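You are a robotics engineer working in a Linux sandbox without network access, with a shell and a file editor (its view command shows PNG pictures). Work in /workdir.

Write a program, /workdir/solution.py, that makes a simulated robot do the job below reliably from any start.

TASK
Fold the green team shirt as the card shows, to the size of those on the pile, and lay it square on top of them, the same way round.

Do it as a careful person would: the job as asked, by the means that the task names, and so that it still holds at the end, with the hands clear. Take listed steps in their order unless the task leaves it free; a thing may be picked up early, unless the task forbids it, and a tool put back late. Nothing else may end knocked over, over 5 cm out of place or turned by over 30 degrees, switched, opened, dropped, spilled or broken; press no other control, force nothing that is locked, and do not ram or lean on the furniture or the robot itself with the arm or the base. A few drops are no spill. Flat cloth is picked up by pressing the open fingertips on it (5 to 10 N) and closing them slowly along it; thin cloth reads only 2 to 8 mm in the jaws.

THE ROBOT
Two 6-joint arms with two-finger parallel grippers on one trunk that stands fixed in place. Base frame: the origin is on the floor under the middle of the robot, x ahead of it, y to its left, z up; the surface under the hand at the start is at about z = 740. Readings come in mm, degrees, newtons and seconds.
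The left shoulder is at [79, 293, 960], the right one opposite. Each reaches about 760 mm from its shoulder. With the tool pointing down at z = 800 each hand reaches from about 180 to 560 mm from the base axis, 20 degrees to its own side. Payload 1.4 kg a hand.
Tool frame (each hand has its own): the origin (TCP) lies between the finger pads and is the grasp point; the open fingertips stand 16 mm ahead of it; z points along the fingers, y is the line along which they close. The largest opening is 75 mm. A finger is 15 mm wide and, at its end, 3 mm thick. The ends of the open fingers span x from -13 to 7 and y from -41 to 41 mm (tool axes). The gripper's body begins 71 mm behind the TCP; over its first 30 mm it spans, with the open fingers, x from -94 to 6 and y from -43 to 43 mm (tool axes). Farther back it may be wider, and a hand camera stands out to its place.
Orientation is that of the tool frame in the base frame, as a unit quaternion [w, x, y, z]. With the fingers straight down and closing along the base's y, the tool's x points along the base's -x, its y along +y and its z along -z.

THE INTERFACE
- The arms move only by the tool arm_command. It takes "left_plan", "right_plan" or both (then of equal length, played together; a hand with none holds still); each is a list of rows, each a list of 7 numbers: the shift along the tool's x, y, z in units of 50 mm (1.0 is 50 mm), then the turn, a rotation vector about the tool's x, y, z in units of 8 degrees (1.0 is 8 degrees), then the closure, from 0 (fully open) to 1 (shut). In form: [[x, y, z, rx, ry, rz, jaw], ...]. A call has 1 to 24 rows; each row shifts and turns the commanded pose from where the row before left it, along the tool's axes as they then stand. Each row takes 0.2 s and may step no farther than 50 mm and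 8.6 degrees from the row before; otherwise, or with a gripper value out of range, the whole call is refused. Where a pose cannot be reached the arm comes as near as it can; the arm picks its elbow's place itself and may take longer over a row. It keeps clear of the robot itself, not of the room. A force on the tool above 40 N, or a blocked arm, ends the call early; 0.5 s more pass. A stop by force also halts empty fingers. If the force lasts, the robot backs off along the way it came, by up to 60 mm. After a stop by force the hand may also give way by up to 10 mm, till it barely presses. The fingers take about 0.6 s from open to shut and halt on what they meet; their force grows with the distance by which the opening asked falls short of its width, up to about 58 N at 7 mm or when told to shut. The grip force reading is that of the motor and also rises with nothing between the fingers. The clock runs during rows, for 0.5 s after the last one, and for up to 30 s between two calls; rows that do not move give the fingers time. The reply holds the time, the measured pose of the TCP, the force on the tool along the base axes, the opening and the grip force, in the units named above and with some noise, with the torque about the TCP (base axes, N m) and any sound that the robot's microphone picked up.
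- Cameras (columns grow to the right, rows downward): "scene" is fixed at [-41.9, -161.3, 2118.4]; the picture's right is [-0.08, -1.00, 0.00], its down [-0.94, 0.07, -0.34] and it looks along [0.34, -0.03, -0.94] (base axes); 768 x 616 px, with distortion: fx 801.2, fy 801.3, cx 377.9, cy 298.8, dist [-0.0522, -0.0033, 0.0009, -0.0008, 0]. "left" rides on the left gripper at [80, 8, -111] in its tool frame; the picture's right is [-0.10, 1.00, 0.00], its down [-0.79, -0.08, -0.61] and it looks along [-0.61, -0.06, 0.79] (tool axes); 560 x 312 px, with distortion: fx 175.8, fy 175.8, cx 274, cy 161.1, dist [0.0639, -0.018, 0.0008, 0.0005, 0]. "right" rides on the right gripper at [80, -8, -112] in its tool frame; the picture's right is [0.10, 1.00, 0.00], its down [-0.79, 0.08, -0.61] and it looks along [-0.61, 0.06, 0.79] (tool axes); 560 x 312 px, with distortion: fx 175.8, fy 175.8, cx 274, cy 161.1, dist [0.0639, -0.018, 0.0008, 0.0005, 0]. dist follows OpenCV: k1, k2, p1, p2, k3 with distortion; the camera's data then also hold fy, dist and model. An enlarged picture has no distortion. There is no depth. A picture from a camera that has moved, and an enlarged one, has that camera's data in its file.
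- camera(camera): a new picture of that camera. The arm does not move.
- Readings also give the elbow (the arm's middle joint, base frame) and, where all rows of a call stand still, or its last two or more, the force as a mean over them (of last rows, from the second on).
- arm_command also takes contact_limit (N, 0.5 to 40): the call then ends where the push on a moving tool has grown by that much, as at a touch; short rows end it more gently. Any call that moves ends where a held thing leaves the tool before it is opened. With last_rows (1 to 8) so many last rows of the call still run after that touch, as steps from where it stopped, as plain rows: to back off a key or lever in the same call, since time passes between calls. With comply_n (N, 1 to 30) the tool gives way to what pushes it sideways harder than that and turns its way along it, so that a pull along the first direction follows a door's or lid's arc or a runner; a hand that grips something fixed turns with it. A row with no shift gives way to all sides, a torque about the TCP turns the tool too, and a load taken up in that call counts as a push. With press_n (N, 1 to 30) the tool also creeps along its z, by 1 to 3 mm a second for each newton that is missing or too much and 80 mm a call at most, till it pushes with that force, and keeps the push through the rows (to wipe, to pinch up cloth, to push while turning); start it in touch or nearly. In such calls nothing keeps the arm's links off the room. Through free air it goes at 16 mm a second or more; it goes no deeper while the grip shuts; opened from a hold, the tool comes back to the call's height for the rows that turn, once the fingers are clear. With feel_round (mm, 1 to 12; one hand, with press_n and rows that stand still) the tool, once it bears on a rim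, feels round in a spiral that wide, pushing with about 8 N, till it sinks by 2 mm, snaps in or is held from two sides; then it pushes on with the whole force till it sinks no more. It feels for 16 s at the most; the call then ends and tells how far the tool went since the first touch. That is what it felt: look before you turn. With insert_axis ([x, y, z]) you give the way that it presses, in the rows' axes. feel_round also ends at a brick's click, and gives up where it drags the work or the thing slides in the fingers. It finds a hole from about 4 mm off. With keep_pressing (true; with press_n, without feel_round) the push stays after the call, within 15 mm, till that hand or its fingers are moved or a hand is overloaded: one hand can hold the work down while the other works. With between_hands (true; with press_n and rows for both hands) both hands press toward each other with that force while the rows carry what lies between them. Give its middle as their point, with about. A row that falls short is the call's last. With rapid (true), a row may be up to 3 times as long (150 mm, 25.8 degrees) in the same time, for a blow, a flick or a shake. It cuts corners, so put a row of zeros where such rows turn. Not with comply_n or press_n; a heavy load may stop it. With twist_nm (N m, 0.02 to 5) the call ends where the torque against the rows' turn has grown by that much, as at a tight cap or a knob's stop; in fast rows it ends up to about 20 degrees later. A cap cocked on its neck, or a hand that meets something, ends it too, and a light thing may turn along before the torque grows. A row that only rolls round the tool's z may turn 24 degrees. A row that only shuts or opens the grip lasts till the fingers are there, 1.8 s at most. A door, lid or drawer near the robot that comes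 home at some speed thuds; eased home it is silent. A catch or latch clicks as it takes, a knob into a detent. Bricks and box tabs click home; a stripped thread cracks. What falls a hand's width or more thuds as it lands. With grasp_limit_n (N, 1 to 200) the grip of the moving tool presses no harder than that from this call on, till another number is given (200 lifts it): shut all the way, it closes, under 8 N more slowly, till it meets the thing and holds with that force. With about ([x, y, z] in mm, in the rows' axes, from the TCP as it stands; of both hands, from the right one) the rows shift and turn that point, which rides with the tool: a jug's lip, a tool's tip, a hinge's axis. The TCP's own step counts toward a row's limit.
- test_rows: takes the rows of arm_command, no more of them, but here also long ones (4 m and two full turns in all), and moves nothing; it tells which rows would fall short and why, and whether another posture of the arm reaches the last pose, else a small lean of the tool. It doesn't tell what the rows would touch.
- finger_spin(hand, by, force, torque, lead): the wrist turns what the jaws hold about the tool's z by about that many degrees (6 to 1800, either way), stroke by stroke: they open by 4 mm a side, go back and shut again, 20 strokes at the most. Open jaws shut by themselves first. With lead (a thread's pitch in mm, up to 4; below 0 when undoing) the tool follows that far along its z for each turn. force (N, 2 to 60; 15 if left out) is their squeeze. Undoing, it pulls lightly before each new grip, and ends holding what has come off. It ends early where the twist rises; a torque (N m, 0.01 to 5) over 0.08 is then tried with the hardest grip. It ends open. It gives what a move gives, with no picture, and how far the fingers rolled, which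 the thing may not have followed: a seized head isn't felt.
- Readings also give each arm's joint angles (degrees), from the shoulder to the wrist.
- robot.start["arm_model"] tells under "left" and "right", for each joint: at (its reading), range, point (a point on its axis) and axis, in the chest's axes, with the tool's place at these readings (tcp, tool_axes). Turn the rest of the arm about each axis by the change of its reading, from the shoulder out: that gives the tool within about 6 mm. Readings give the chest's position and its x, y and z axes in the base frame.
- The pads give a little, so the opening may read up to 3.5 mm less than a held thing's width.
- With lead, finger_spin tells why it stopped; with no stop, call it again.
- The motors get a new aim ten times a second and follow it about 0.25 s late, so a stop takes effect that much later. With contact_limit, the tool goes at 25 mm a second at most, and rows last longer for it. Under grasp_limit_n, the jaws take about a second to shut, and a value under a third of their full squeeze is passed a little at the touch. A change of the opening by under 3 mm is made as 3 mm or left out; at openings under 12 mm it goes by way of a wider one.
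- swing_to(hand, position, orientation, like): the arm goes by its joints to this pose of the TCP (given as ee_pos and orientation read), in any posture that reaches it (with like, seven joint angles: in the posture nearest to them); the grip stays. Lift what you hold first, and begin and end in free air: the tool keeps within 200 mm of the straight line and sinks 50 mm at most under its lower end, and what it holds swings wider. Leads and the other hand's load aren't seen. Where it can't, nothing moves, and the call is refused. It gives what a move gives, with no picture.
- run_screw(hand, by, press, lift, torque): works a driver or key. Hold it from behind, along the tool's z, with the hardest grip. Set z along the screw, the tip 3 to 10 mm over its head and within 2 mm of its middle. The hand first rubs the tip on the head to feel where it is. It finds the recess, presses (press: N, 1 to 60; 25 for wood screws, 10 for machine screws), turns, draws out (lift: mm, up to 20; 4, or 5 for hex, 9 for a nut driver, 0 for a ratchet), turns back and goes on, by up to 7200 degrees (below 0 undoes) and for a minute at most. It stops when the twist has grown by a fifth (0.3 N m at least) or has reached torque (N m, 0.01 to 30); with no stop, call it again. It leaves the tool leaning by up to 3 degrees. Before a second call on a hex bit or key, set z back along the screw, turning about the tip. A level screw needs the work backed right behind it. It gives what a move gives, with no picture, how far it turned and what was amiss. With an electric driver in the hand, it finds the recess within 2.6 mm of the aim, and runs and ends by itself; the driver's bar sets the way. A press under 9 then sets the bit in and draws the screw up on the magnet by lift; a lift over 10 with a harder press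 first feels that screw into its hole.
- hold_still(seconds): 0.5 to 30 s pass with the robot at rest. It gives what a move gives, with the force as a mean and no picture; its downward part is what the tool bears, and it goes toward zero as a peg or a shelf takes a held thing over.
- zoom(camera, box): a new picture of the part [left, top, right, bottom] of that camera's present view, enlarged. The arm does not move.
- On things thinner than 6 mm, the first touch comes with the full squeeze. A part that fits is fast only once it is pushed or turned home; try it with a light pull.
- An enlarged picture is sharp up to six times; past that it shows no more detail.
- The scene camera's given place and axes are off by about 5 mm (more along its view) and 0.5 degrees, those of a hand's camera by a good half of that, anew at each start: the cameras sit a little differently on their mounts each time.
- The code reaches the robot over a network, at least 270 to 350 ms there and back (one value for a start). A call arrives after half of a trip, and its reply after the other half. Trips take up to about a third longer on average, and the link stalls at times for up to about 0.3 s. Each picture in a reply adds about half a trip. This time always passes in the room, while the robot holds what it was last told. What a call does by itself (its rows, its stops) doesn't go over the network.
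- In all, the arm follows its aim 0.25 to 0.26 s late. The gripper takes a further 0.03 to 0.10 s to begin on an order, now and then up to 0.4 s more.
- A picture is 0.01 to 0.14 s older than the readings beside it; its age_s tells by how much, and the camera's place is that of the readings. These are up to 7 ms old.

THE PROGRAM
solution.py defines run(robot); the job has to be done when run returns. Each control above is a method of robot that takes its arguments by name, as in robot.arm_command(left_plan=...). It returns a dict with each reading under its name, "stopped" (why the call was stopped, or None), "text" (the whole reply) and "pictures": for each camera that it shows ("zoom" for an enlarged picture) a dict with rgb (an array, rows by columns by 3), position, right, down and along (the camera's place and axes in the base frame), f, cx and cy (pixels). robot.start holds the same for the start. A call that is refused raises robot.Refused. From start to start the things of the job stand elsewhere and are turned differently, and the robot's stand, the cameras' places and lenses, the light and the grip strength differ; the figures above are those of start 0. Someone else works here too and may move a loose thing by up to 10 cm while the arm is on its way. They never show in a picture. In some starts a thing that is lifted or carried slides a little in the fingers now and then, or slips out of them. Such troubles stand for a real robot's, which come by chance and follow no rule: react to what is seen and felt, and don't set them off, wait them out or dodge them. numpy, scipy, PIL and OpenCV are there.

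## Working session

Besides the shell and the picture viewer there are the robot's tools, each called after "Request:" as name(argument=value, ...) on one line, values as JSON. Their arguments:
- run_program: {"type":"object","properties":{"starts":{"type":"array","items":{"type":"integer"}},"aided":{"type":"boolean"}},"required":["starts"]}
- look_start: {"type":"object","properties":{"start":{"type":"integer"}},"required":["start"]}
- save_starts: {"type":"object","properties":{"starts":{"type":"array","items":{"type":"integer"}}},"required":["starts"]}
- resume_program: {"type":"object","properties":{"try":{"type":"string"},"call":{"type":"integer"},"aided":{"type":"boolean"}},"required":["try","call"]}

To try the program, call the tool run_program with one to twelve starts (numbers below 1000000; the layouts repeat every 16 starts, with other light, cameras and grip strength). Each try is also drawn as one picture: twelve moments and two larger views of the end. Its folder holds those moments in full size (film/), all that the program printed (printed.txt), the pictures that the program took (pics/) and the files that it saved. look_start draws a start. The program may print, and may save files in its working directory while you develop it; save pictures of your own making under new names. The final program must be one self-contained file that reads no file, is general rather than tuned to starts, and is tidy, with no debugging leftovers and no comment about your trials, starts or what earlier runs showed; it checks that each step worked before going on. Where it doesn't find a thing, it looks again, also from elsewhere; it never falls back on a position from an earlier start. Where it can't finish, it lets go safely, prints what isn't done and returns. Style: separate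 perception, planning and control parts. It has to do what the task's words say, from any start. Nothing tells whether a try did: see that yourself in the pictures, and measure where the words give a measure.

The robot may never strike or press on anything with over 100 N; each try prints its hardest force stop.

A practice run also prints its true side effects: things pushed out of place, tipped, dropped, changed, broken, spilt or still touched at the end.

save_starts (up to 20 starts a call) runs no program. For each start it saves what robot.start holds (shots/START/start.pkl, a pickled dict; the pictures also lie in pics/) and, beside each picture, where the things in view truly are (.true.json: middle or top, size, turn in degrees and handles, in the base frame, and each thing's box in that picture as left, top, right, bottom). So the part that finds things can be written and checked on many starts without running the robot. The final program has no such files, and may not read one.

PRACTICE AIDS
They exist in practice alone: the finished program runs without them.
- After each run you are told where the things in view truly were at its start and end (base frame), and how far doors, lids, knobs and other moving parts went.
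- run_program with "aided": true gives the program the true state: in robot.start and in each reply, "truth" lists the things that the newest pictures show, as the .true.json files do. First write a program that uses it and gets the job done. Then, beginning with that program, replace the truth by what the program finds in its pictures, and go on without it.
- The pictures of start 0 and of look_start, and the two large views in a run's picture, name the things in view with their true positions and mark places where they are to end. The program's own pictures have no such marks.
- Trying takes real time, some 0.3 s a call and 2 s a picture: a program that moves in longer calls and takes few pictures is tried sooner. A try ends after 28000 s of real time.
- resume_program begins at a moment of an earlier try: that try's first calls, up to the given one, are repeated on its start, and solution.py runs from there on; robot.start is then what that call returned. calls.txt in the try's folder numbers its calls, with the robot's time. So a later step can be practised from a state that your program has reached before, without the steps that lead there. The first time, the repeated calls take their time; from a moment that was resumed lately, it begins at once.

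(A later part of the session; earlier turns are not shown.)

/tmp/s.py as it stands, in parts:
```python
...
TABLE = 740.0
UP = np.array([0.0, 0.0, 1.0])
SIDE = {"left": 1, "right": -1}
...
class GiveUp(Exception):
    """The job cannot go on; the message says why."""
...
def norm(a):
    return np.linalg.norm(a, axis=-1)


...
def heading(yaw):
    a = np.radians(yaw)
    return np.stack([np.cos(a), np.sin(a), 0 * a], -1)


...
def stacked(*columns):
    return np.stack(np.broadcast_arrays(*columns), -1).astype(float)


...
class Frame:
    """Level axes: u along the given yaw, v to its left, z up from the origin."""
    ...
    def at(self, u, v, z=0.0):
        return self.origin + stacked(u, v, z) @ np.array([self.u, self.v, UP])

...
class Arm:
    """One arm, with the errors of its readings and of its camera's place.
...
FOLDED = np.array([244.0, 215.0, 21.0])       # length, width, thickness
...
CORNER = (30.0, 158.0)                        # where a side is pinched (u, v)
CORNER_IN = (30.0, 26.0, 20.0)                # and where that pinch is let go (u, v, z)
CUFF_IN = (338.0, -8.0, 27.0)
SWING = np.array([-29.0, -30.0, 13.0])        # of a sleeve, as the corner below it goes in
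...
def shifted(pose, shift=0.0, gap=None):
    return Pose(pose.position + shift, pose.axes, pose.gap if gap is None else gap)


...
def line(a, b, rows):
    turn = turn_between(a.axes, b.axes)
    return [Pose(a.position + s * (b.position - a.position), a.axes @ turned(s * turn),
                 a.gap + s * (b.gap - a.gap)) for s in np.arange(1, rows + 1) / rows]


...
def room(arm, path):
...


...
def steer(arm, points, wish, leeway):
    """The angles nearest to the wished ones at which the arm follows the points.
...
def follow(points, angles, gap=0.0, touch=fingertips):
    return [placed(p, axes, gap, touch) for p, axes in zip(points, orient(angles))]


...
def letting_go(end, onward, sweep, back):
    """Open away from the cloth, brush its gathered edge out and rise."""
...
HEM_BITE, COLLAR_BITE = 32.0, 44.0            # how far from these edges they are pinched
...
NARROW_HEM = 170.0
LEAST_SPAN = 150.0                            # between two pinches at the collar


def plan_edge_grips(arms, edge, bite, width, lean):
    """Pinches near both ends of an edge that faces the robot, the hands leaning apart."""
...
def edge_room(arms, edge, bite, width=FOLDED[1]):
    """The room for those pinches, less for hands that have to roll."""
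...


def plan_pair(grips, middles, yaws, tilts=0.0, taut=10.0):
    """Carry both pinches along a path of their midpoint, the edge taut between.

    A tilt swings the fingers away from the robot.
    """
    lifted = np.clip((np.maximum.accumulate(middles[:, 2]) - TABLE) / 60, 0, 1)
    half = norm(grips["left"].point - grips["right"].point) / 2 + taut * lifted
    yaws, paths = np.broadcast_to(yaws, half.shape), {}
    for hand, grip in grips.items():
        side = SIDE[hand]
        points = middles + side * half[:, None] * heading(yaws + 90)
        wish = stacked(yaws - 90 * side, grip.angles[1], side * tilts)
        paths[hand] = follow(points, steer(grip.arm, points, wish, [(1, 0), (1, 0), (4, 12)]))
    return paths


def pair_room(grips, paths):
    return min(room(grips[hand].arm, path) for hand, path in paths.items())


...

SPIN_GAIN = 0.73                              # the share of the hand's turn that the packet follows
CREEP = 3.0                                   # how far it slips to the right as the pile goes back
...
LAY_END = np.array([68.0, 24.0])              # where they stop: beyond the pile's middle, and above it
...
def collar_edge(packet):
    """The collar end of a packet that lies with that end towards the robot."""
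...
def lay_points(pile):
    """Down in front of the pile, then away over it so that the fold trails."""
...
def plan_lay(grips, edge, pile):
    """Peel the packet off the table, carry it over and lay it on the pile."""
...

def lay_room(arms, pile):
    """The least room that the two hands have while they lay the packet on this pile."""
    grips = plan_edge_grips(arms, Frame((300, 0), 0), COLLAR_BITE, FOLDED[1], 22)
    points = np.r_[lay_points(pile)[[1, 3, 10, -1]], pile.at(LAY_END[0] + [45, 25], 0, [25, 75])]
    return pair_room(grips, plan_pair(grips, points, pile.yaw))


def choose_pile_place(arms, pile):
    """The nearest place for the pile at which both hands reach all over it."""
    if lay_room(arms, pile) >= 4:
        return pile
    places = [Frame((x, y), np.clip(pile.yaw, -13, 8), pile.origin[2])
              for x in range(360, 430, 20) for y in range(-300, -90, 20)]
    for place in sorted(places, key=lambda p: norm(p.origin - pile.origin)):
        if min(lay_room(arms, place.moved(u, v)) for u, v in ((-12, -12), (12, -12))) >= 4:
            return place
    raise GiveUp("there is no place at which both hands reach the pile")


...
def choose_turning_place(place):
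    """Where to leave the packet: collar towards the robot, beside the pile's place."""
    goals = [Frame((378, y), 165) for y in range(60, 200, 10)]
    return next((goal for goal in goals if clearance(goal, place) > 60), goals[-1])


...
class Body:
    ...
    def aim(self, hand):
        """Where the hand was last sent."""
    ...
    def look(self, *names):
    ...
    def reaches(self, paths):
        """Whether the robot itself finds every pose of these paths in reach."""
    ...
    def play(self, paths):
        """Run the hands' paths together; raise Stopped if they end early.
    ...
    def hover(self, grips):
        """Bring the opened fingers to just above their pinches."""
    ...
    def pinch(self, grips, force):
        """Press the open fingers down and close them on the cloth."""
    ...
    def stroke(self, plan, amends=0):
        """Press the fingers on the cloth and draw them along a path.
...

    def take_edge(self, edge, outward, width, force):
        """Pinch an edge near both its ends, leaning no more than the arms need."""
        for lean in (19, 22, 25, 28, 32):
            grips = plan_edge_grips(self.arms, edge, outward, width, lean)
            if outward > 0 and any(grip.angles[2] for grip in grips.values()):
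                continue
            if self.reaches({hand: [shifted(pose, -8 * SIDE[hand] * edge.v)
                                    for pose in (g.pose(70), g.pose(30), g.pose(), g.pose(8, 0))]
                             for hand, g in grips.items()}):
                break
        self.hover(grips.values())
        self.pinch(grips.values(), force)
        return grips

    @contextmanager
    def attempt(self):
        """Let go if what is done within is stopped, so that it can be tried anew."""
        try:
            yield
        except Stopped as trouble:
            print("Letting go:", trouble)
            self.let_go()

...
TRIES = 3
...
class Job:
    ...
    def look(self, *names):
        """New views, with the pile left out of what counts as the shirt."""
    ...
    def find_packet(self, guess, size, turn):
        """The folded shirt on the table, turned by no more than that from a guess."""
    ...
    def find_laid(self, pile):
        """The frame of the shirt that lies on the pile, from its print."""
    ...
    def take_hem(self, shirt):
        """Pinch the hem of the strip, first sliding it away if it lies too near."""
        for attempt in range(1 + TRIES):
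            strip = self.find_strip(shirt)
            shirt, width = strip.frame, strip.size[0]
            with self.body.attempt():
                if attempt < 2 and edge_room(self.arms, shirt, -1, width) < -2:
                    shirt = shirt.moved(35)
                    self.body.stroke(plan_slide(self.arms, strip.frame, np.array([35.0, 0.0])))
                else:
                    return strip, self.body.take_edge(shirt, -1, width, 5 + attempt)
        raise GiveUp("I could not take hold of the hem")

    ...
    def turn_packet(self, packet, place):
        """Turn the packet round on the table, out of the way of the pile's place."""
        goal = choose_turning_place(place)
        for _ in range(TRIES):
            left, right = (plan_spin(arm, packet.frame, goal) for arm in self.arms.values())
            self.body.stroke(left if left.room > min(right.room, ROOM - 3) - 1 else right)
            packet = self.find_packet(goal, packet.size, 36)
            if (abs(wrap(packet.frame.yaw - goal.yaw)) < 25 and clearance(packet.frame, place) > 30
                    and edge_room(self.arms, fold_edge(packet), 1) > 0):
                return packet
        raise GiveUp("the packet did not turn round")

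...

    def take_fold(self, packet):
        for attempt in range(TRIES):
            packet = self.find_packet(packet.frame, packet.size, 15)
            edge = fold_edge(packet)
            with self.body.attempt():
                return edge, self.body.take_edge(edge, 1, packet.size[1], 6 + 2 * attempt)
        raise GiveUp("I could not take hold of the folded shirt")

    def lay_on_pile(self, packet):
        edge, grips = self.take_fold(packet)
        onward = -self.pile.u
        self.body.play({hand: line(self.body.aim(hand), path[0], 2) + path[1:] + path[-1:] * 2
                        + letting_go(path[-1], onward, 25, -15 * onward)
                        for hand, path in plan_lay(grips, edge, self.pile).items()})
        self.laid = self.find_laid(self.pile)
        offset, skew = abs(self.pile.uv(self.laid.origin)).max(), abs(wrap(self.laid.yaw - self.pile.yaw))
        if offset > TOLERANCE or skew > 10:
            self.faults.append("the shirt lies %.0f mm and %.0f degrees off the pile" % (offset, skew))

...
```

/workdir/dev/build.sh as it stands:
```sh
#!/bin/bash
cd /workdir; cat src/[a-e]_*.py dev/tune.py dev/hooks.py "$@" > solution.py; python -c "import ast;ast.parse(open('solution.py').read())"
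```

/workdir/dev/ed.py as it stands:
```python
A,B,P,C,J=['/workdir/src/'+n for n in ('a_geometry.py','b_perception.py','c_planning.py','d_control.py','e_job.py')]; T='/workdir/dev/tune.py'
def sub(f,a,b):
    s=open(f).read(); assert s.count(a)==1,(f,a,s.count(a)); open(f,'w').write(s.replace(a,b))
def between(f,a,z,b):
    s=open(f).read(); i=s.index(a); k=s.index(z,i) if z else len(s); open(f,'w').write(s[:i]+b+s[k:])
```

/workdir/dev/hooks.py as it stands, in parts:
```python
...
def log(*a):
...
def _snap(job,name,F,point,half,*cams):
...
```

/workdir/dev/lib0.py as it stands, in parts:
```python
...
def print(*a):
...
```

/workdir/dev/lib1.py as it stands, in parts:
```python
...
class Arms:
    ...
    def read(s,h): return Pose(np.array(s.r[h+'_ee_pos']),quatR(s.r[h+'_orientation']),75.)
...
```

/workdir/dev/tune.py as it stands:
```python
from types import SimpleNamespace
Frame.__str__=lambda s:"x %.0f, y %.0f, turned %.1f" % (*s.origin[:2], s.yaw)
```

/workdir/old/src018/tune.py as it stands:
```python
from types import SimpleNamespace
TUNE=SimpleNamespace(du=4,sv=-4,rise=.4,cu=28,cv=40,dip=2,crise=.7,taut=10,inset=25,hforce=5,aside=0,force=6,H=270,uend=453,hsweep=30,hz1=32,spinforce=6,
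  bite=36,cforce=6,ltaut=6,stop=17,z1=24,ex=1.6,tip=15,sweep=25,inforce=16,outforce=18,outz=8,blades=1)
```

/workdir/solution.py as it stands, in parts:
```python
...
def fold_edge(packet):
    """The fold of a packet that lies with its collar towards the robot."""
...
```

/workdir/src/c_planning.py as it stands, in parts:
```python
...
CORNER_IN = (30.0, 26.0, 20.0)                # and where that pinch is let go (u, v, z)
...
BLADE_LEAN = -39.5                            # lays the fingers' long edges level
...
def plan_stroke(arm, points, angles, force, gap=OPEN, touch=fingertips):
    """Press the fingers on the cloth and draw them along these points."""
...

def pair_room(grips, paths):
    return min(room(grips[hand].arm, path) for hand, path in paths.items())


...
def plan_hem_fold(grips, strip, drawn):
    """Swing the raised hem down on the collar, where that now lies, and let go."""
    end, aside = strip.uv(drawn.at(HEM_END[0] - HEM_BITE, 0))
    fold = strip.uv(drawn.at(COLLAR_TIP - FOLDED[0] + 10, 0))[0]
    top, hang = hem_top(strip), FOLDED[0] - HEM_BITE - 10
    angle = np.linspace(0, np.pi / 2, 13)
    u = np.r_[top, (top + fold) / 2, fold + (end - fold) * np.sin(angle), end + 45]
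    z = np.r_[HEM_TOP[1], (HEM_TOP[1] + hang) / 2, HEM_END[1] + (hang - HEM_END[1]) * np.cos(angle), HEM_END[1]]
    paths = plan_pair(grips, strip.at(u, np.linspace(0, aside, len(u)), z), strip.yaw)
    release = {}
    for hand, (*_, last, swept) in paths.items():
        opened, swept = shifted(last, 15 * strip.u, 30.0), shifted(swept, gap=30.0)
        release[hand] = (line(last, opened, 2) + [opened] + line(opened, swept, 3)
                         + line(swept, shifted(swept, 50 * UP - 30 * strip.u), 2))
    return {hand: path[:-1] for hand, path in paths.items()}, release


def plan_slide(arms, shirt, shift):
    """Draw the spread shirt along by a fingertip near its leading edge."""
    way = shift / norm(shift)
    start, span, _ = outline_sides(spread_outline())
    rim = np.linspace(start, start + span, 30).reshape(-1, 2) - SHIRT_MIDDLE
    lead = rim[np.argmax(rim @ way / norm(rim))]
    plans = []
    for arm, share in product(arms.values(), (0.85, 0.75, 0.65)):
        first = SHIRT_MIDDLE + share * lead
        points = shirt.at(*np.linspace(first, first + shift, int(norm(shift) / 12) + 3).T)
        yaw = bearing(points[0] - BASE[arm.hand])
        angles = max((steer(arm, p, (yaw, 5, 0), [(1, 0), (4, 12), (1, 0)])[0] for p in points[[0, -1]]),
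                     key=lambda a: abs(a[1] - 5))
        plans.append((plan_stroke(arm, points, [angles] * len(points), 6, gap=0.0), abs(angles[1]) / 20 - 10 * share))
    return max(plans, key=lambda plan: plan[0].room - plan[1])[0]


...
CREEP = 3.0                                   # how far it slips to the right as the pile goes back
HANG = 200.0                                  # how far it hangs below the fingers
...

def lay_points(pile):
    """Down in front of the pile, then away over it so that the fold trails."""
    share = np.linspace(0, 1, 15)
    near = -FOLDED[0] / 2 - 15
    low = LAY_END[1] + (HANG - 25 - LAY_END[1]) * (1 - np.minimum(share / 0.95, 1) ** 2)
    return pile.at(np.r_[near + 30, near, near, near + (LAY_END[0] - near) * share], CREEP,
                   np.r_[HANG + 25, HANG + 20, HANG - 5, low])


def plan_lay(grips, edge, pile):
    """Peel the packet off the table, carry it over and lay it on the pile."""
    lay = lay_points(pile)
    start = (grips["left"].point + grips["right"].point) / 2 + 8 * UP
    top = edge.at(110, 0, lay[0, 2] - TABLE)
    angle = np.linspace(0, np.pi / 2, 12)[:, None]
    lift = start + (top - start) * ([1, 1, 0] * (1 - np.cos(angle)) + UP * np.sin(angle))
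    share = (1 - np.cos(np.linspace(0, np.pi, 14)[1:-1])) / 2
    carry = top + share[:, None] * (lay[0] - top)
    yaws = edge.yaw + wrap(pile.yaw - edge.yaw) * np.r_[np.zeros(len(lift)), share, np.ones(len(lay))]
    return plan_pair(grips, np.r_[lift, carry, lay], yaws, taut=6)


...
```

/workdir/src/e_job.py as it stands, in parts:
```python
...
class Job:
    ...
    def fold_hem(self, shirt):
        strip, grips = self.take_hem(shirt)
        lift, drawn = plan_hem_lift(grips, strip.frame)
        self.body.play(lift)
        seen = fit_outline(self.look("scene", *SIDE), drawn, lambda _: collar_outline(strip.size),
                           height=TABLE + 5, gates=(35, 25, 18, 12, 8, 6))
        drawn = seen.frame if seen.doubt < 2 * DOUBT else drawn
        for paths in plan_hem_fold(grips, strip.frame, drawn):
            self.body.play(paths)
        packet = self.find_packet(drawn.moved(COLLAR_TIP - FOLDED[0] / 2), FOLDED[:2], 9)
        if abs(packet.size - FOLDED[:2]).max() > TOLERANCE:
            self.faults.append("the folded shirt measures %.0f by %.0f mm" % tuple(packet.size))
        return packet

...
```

View /tmp/a.png

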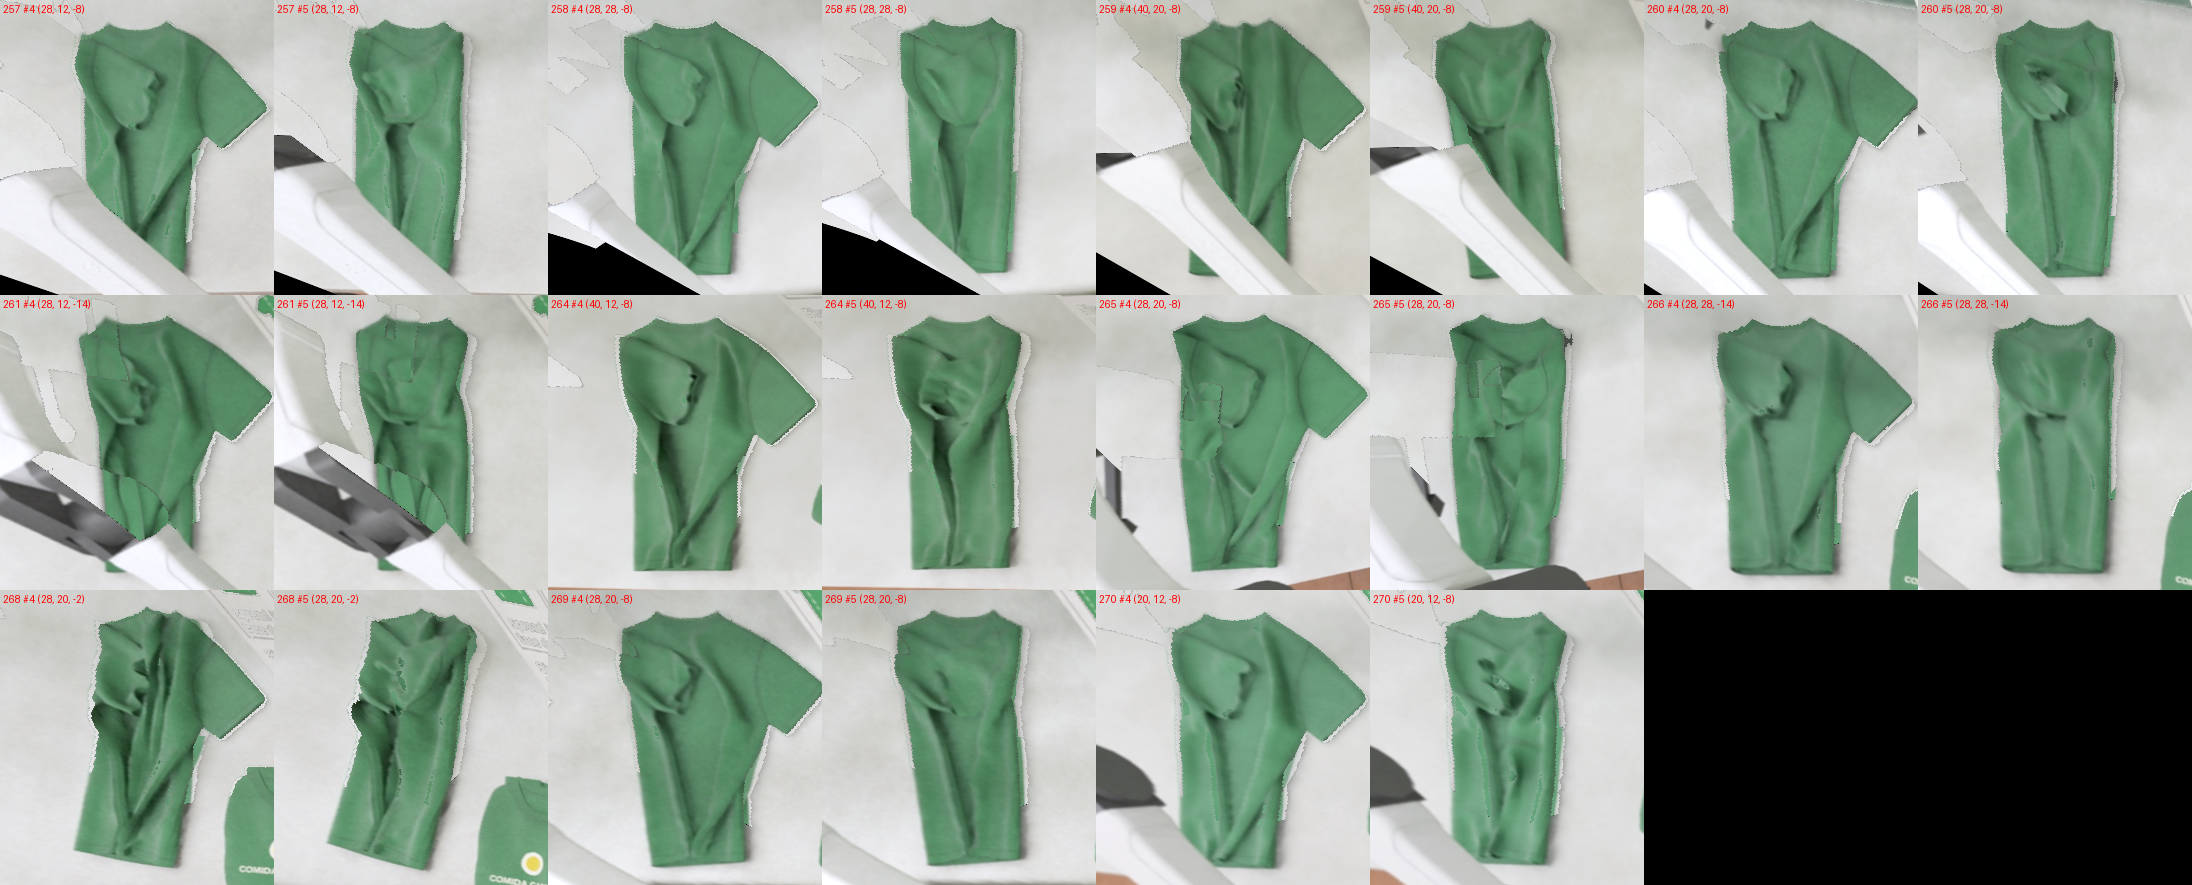

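```bash
cd /workdir; cat > /tmp/e.py <<'E'
exec(open('/workdir/dev/ed.py').read())
sub(P,'CORNER_IN = (30.0, 26.0, 20.0)','CORNER_IN = (30.0, 36.0, 19.0)')
sub(P,'CUFF_IN = (338.0, -8.0, 27.0)','CUFF_IN = (361.0, -10.0, 26.0)')
sub(P,'SPIN_GAIN = 0.73 ','SPIN_GAIN = 0.8  ')
sub(P,'goals = [Frame((378, y), 165)','goals = [Frame((390, y), 176)')
sub(P,'LEAST_SPAN = 150.0                            # between two pinches at the collar\n','NARROW_COLLAR = 205.0                         # any narrower, and the hands meet as they carry\n')
between(P,'def lay_room','def choose_pile_place','''def lay_outline(grips, pile):
    """The poses of that lay in which the arms have least room."""
    points = np.r_[lay_points(pile)[[1, 3, 10, -1]], pile.at(LAY_END[0] + [45, 25], 0, [25, 75])]
    return plan_pair(grips, points, pile.yaw, taut=0)


def lay_room(arms, pile):
    """The least room that the two hands have while they lay the packet on this pile."""
    grips = plan_edge_grips(arms, Frame((300, 0), 0), COLLAR_BITE, FOLDED[1], 22)
    paths = lay_outline(grips, pile)
    tilt = max(abs(pose.axes[:, 2] @ pile.u) for path in paths.values() for pose in path)
    return min(pair_room(grips, paths), 28 - np.degrees(np.arcsin(tilt)))


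''')
sub(P,'for x in range(360, 430, 20) for y in range(-300, -90, 20)','for x in range(360, 450, 20) for y in range(-300, -90, 20)')
between(P,'def plan_pair','def pair_room','''def plan_pair(grips, middles, yaws, taut=10.0):
    """Carry both pinches along a path of their midpoint, the edge taut between."""
    lifted = np.clip((np.maximum.accumulate(middles[:, 2]) - TABLE) / 60, 0, 1)
    half = norm(grips["left"].point - grips["right"].point) / 2 + taut * lifted
    yaws, paths = np.broadcast_to(yaws, half.shape), {}
    for hand, grip in grips.items():
        points = middles + SIDE[hand] * half[:, None] * heading(yaws + 90)
        wish = stacked(yaws - 90 * SIDE[hand], grip.angles[1], 0)
        paths[hand] = follow(points, steer(grip.arm, points, wish, [(1, 0), (1, 0), (4, 12)]))
    return paths


''')
between(C,'    def take_edge','    @contextmanager','''    def take_edge(self, edge, bite, width, force, pile=None):
        """Pinch an edge near both its ends, leaning no more than the arms need.

        With a pile, they must also keep clear of one another above that.
        """
        for lean in (19, 22, 25, 28, 32):
            grips = plan_edge_grips(self.arms, edge, bite, width, lean)
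            later = lay_outline(grips, pile) if pile else dict.fromkeys(SIDE, [])
            if self.reaches({hand: [shifted(pose, -8 * SIDE[hand] * edge.v)
                                    for pose in (g.pose(70), g.pose(30), g.pose(), g.pose(8, 0))] + later[hand]
                             for hand, g in grips.items()}):
                break
        self.hover(grips.values())
        self.pinch(grips.values(), force)
        return grips

''')
sub(J,'edge_room(self.arms, shirt, -1, width)','edge_room(self.arms, shirt, HEM_BITE, width)')
sub(J,'self.body.take_edge(shirt, -1, width, 5 + attempt)','self.body.take_edge(shirt, HEM_BITE, width, 5 + attempt)')
sub(J,'edge_room(self.arms, fold_edge(packet), 1) > 0','edge_room(self.arms, collar_edge(packet), COLLAR_BITE) > 0')
between(J,'    def take_fold','        self.laid = self.find_laid(self.pile)','''    def take_collar(self, packet):
        for attempt in range(TRIES):
            packet = self.find_packet(packet.frame, packet.size, 15)
            edge, width = collar_edge(packet), max(packet.size[1], NARROW_COLLAR)
            with self.body.attempt():
                return edge, self.body.take_edge(edge, COLLAR_BITE, width, 6 + 2 * attempt, self.pile)
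        raise GiveUp("I could not take hold of the folded shirt")

    def lay_on_pile(self, packet):
        edge, grips = self.take_collar(packet)
        onward = self.pile.u
        self.body.play({hand: line(self.body.aim(hand), path[0], 2) + path[1:] + path[-1:] * 2
                        + letting_go(path[-1], onward, COLLAR_BITE - 4, -15 * onward)
                        for hand, path in plan_lay(grips, edge, self.pile).items()})
''')
E
python /tmp/e.py; cat src/[a-e]_*.py > /tmp/s.py; python - <<'E'
exec(open('/tmp/s.py').read())
np.set_printoptions(linewidth=200,precision=0,suppress=True)
arms={h:Arm(h) for h in SIDE}
for yaw in (-13,0,8):
    print('yaw',yaw,list(range(-300,-60,30)))
    for x in range(340,480,20):
        print(x,np.array([lay_room(arms,Frame((x,y),yaw,802)) for y in range(-300,-60,30)]))
for p in [(334,-324,-13),(454,-311,3),(411,-517,21),(461,-420,-12),(355,-439,-29),(320,-271,-11),(439,-268,-6),(393,-559,28)]:
    f=choose_pile_place(arms,Frame(p,p[2],802)); g=choose_turning_place(f); print(p,f.origin,f.yaw,g.origin)
E
```

```text
yaw -13 [-300, -270, -240, -210, -180, -150, -120, -90]
340 [-12.  -5.   2.   8.  10.   9.  11.   8.]
360 [-16.  -9.  -1.   6.   9.   8.   8.   9.]
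380 [-16. -12.  -5.   2.   6.   8.   9.   9.]
400 [-16. -16.  -9.  -1.   2.   8.  10.   9.]
420 [-16. -16. -12.  -5.  -1.   6.  10.  10.]
440 [-19. -16. -16.  -9.  -5.   2.   6.  10.]
460 [-27. -16. -16. -12.  -9.  -1.   2.   6.]
yaw 0 [-300, -270, -240, -210, -180, -150, -120, -90]
340 [-16. -12.  -7.   2.   7.  10.   9.  10.]
360 [-16.  -7.  -1.   2.  10.   9.  10.   8.]
380 [-16.  -5.   2.   7.   9.   8.   8.   8.]
400 [-16. -12.  -1.   6.   8.   8.   8.   8.]
420 [-16. -16.  -5.   2.   6.   9.   9.   8.]
440 [-16. -16. -12.  -5.   2.   6.   8.   8.]
460 [-20. -16. -16.  -9.  -1.   2.   7.   8.]
yaw 8 [-300, -270, -240, -210, -180, -150, -120, -90]
340 [-21. -16. -12.  -6.   2.   7.   7.   9.]
360 [-19. -16.  -9.  -2.   2.  10.   9.  10.]
380 [-18. -16.  -6.   2.   6.   9.  10.  10.]
400 [-17. -16.  -5.   5.   9.  10.  11.  11.]
420 [-17. -16.  -9.   2.   8.   8.   8.  11.]
440 [-17. -16.  -9.  -1.   6.   8.   8.  11.]
460 [-19. -16. -12.  -5.   2.   6.   8.  10.]
(334, -324, -13) [ 360. -180.  802.] -13.0 [390. 120. 740.]
(454, -311, 3) [ 400. -180.  802.] 3.0 [390. 110. 740.]
(411, -517, 21) [ 420. -180.  802.] 8.0 [390. 120. 740.]
(461, -420, -12) [ 360. -180.  802.] -12.0 [390. 120. 740.]
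(355, -439, -29) [ 360. -180.  802.] -13.0 [390. 120. 740.]
(320, -271, -11) [ 360. -180.  802.] -11.0 [390. 110. 740.]
(439, -268, -6) [ 360. -200.  802.] -6.0 [390.  80. 740.]
(393, -559, 28) [ 400. -180.  802.] 8.0 [390. 120. 740.]
```

```bash
cd /workdir; cat > dev/x3.py <<'E'
# cv, bite, end z, end u, pat
PLAN={0:(36,44,24,68,1),1:(30,36,24,76,0),2:(36,52,24,60,1),3:(44,44,16,68,0),4:(36,44,32,68,1),5:(30,44,24,68,0),6:(44,52,16,60,1),7:(36,36,16,76,0),
8:(36,44,16,68,1),9:(44,36,32,76,0),10:(30,52,32,60,1),11:(36,44,24,68,0),12:(44,44,24,68,1),13:(36,44,24,68,0),14:(36,36,24,76,1),15:(30,44,32,68,0)}
_v=PLAN[START%16]; CORNER_IN=(30.,_v[0],19.); COLLAR_BITE=float(_v[1]); LAY_END=np.array([_v[3],_v[2]],float); log('VARIANT',_v)
_lay=Job.lay_on_pile
def lay_on_pile(s,packet):
    _lay(s,packet)
    if _v[4]:
        for v in (45,-45):
            plans=[plan_stroke(arm,s.pile.at(-100,np.array([v,v]),22),[(s.pile.yaw+y,BLADE_LEAN,0)]*2,14,gap=12.,touch=blades) for arm in s.arms.values() for y in (-90,90)]
            p=max(plans,key=lambda p:p.room); log('   pat',p.arm.hand,p.room)
            with s.body.attempt(): s.body.stroke(p)
        s.laid=s.find_laid(s.pile); _snap(s,'patted',s.pile,s.pile.at(0,0,20),170)
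Job.lay_on_pile=lay_on_pile
_take=Job.take_collar
def take_collar(s,packet):
    r=_take(s,packet); s.body.look('left','right'); log('  pinched c%d'%D.n); return r
Job.take_collar=take_collar
E
dev/build.sh dev/x3.py; python dev/sim.py 0 2 4 6 9 11 14 15; grep -E '!!|room=-|Error|pat |Trace' /tmp/dry/log.txt | cut -c1-200 | head -30
```

```text
The shirt lies folded on the pile.
The shirt lies folded on the pile.
The shirt lies folded on the pile.
The shirt lies folded on the pile.
The shirt lies folded on the pile.
The shirt lies folded on the pile.
The shirt lies folded on the pile.
The shirt lies folded on the pile.
  c123 t=0.0 rt=2 left n=53 room=-14 at=[ 468. -102.  885.] [-103.   19.   12.] err=[0. 0. 0.] F=[-0.1, 0.7, -0.4] op=30.0
   pat right 8.0
   pat right 8.0
  c133 t=0.0 rt=3 left n=53 room=-19 at=[491. -58. 881.] [-82.  19.   8.] err=[ 0.  0. -0.] F=[-0.4, -0.1, 0.5] op=30.0
   pat right 8.0
   pat right 8.0
  c133 t=0.0 rt=3 left n=53 room=-15 at=[ 466. -100.  892.] [-103.   19.   12.] err=[ 0.  0. -0.] F=[-0.1, 0.9, 0.5] op=30.0
   pat right 8.0
   pat right 8.0
  c133 t=0.0 rt=3 left n=53 room=-21 at=[465. -90. 873.] [-91.  19.   8.] err=[-0.  0.  0.] F=[-0.5, -0.4, 0.1] op=30.0
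   pat right 8.0
   pat right 8.0
  c125 t=0.0 rt=2 left n=53 room=-13 at=[489. -75. 893.] [-89.  19.  12.] err=[-0. -0. -0.] F=[0.5, 0.1, 0.3] op=30.0
  c133 t=0.0 rt=3 left n=53 room=-17 at=[474. -60. 881.] [-82.  19.   4.] err=[-0. -0.  0.] F=[-0.2, -0.4, 0.9] op=30.0
  c123 t=0.0 rt=2 left n=53 room=-12 at=[ 461. -108.  885.] [-96.  19.  12.] err=[ 0.  0. -0.] F=[0.2, -0.6, 0.6] op=30.0
   pat right 8.0
   pat right 8.0
  c133 t=0.0 rt=3 left n=53 room=-17 at=[456. -60. 888.] [-82.  19.   0.] err=[-0.  0.  0.] F=[-0.3, -0.4, -0.3] op=30.0
```

```bash
cd /workdir; cat > /tmp/e.py <<'E'
exec(open('/workdir/dev/ed.py').read())
sub(P,'''def pair_room(grips, paths):
''','''def pair_release(paths, onward):
    """Let go at each path's last pose but one, and brush the edge out to its last."""
    released = {}
    for hand, (*carry, last, swept) in paths.items():
        opened, swept = shifted(last, 15 * onward, 30.0), shifted(swept, gap=30.0)
        released[hand] = (carry + [last] * 2 + line(last, opened, 2) + [opened] + line(opened, swept, 3)
                          + line(swept, shifted(swept, 50 * UP - 30 * onward), 2))
    return released


def pair_room(grips, paths):
''')
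between(P,'    paths = plan_pair(grips, strip.at(u, np.linspace(0, aside','def plan_slide','''    return pair_release(plan_pair(grips, strip.at(u, np.linspace(0, aside, len(u)), z), strip.yaw), strip.u)


''')
sub(P,'end + 45]','end + HEM_BITE + 13]')
sub(J,'''        for paths in plan_hem_fold(grips, strip.frame, drawn):
            self.body.play(paths)
''','''        self.body.play(plan_hem_fold(grips, strip.frame, drawn))
''')
between(P,'def lay_points','def plan_lay(','''def lay_points(pile):
    """Down in front of the pile, then away over it so that the fold trails."""
    share = np.linspace(0, 1, 15)
    near, (end, low) = -FOLDED[0] / 2 - 15, LAY_END
    sinking = low + (HANG - 25 - low) * (1 - np.minimum(share / 0.95, 1) ** 2)
    return pile.at(np.r_[near + 30, near, near, near + (end - near) * share, end + COLLAR_BITE + 11], CREEP,
                   np.r_[HANG + 25, HANG + 20, HANG - 5, sinking, low])


''')
sub(P,'    return plan_pair(grips, np.r_[lift, carry, lay], yaws, taut=6)','    return pair_release(plan_pair(grips, np.r_[lift, carry, lay], yaws, taut=6), pile.u)')
between(P,'def lay_outline','def lay_room','''def lay_outline(grips, pile):
    """The poses of that lay in which the arms have least room."""
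    return plan_pair(grips, lay_points(pile)[[1, 3, 10, -2, -1]], pile.yaw, taut=0)


''')
between(J,'        onward = self.pile.u','        self.laid = self.find_laid(self.pile)','''        self.body.play({hand: line(self.body.aim(hand), path[0], 2) + path[1:]
                        for hand, path in plan_lay(grips, edge, self.pile).items()})
''')
E
python /tmp/e.py; dev/build.sh dev/x3.py; python dev/sim.py 0 2 4 6 9 11 14 15 >/dev/null; grep -E '!!|room=-|Error|Trace|n=5[0-9]|drag' /tmp/dry/log.txt | cut -c1-140 | head -50
```

```text
   drag x 334, y -324, turned -13.0 -> x 360, y -180, turned -13.0 room 8 angles [ 79.5 -39.5   0. ] at [0. 0.]
  c122 t=0.0 rt=2 left n=52 room=7 at=[ 465. -112.  892.] [-103.   19.   20.] err=[ 0.  0. -0.] F=[-0.1, 0.7, -0.4] op=30.0
  c122 t=0.0 rt=2 right n=52 room=8 at=[ 432. -283.  893.] [77. 19. -0.] err=[ 0.  0. -0.] F=[-0.7, -0.1, -0.1] op=30.0
   drag x 360, y -180, turned -13.0 -> x 334, y -324, turned -13.0 room 8 angles [ 79.5 -39.5   0. ] at [0. 0.]
   drag x 411, y -517, turned 21.0 -> x 420, y -180, turned 8.0 room 6 angles [ 88.7 -39.5   0. ] at [ 0. 30.]
  c132 t=0.0 rt=3 left n=52 room=7 at=[493. -79. 892.] [-82.  19.  24.] err=[ 0.  0. -0.] F=[-0.4, -0.1, 0.5] op=30.0
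  c132 t=0.0 rt=3 right n=52 room=8 at=[ 524. -250.  893.] [98. 19.  0.] err=[0. 0. 0.] F=[-0.2, -0.9, -0.4] op=30.0
   drag x 420, y -180, turned 8.0 -> x 411, y -517, turned 21.0 room 4 angles [ 75.7 -39.5   0. ] at [0. 0.]
   drag x 355, y -439, turned -29.0 -> x 360, y -180, turned -13.0 room 8 angles [-99.8 -39.5   0. ] at [0. 0.]
  c132 t=0.0 rt=3 left n=52 room=8 at=[ 464. -112.  900.] [-103.   19.   24.] err=[ 0. -0. -0.] F=[-0.1, 0.9, 0.5] op=30.0
  c132 t=0.0 rt=3 right n=52 room=8 at=[ 432. -283.  901.] [77. 19. -0.] err=[-0.  0.  0.] F=[-0.8, 0.5, -0.8] op=30.0
   drag x 360, y -180, turned -13.0 -> x 355, y -439, turned -29.0 room 8 angles [-83.8 -39.5   0. ] at [0. 0.]
   drag x 406, y -473, turned -1.0 -> x 380, y -200, turned -1.0 room 8 angles [-86.3 -39.5   0. ] at [0. 0.]
  c132 t=0.0 rt=3 left n=52 room=8 at=[ 467. -111.  884.] [-91.  19.  24.] err=[-0.  0. -0.] F=[-0.5, -0.4, 0.1] op=30.0
  c132 t=0.0 rt=3 right n=52 room=8 at=[ 472. -286.  885.] [89. 19. -0.] err=[ 0.  0. -0.] F=[-0.6, 0.8, -0.1] op=30.0
   drag x 380, y -200, turned -1.0 -> x 406, y -473, turned -1.0 room 8 angles [ 83.7 -39.5   0. ] at [0. 0.]
   drag x 418, y -345, turned 1.0 -> x 400, y -180, turned 1.0 room 8 angles [-83.9 -39.5  -0. ] at [0. 0.]
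  c124 t=0.0 rt=2 left n=52 room=8 at=[484. -88. 900.] [-89.  19.  24.] err=[-0. -0. -0.] F=[0.5, 0.1, 0.3] op=30.0
  c124 t=0.0 rt=2 right n=52 room=7 at=[ 494. -262.  901.] [91. 19.  0.] err=[-0.  0. -0.] F=[0.2, -0.6, -0.2] op=30.0
   drag x 400, y -180, turned 1.0 -> x 418, y -345, turned 1.0 room 8 angles [-83.9 -39.5  -0. ] at [0. 0.]
   drag x 393, y -559, turned 28.0 -> x 400, y -180, turned 8.0 room 3 angles [ 78.3 -39.5   0. ] at [0. 0.]
  c132 t=0.0 rt=3 left n=52 room=8 at=[475. -79. 893.] [-82.  19.  16.] err=[-0. -0. -0.] F=[-0.2, -0.4, 0.9] op=30.0
  c132 t=0.0 rt=3 right n=52 room=8 at=[ 504. -250.  893.] [98. 19.  0.] err=[ 0. -0.  0.] F=[0.1, 0.9, 1.0] op=30.0
   drag x 400, y -180, turned 8.0 -> x 393, y -559, turned 28.0 room 5 angles [ 58.3 -39.5   0. ] at [  0. -30.]
   drag x 439, y -268, turned -6.0 -> x 360, y -200, turned -6.0 room 8 angles [-59.  -39.5   0. ] at [0. 0.]
  c122 t=0.0 rt=2 left n=52 room=5 at=[ 456. -120.  892.] [-96.  19.  20.] err=[ 0.  0. -0.] F=[0.2, -0.6, 0.6] op=30.0
  c122 t=0.0 rt=2 right n=52 room=9 at=[ 444. -293.  893.] [84. 19.  0.] err=[-0.  0. -0.] F=[0.0, -0.3, -0.1] op=30.0
   drag x 360, y -200, turned -6.0 -> x 439, y -268, turned -6.0 room 8 angles [-59.  -39.5   0. ] at [0. 0.]
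   drag x 361, y -452, turned 11.0 -> x 380, y -180, turned 8.0 room 8 angles [-91.4 -39.5   0. ] at [0. 0.]
  c132 t=0.0 rt=3 left n=52 room=8 at=[456. -78. 901.] [-82.  19.  12.] err=[-0.  0.  0.] F=[-0.3, -0.4, -0.3] op=30.0
  c132 t=0.0 rt=3 right n=52 room=8 at=[ 484. -250.  901.] [98. 19. -0.] err=[ 0. -0.  0.] F=[-0.8, 0.9, 1.1] op=30.0
   drag x 380, y -180, turned 8.0 -> x 361, y -452, turned 11.0 room 8 angles [-94.4 -39.5   0. ] at [0. 0.]
```

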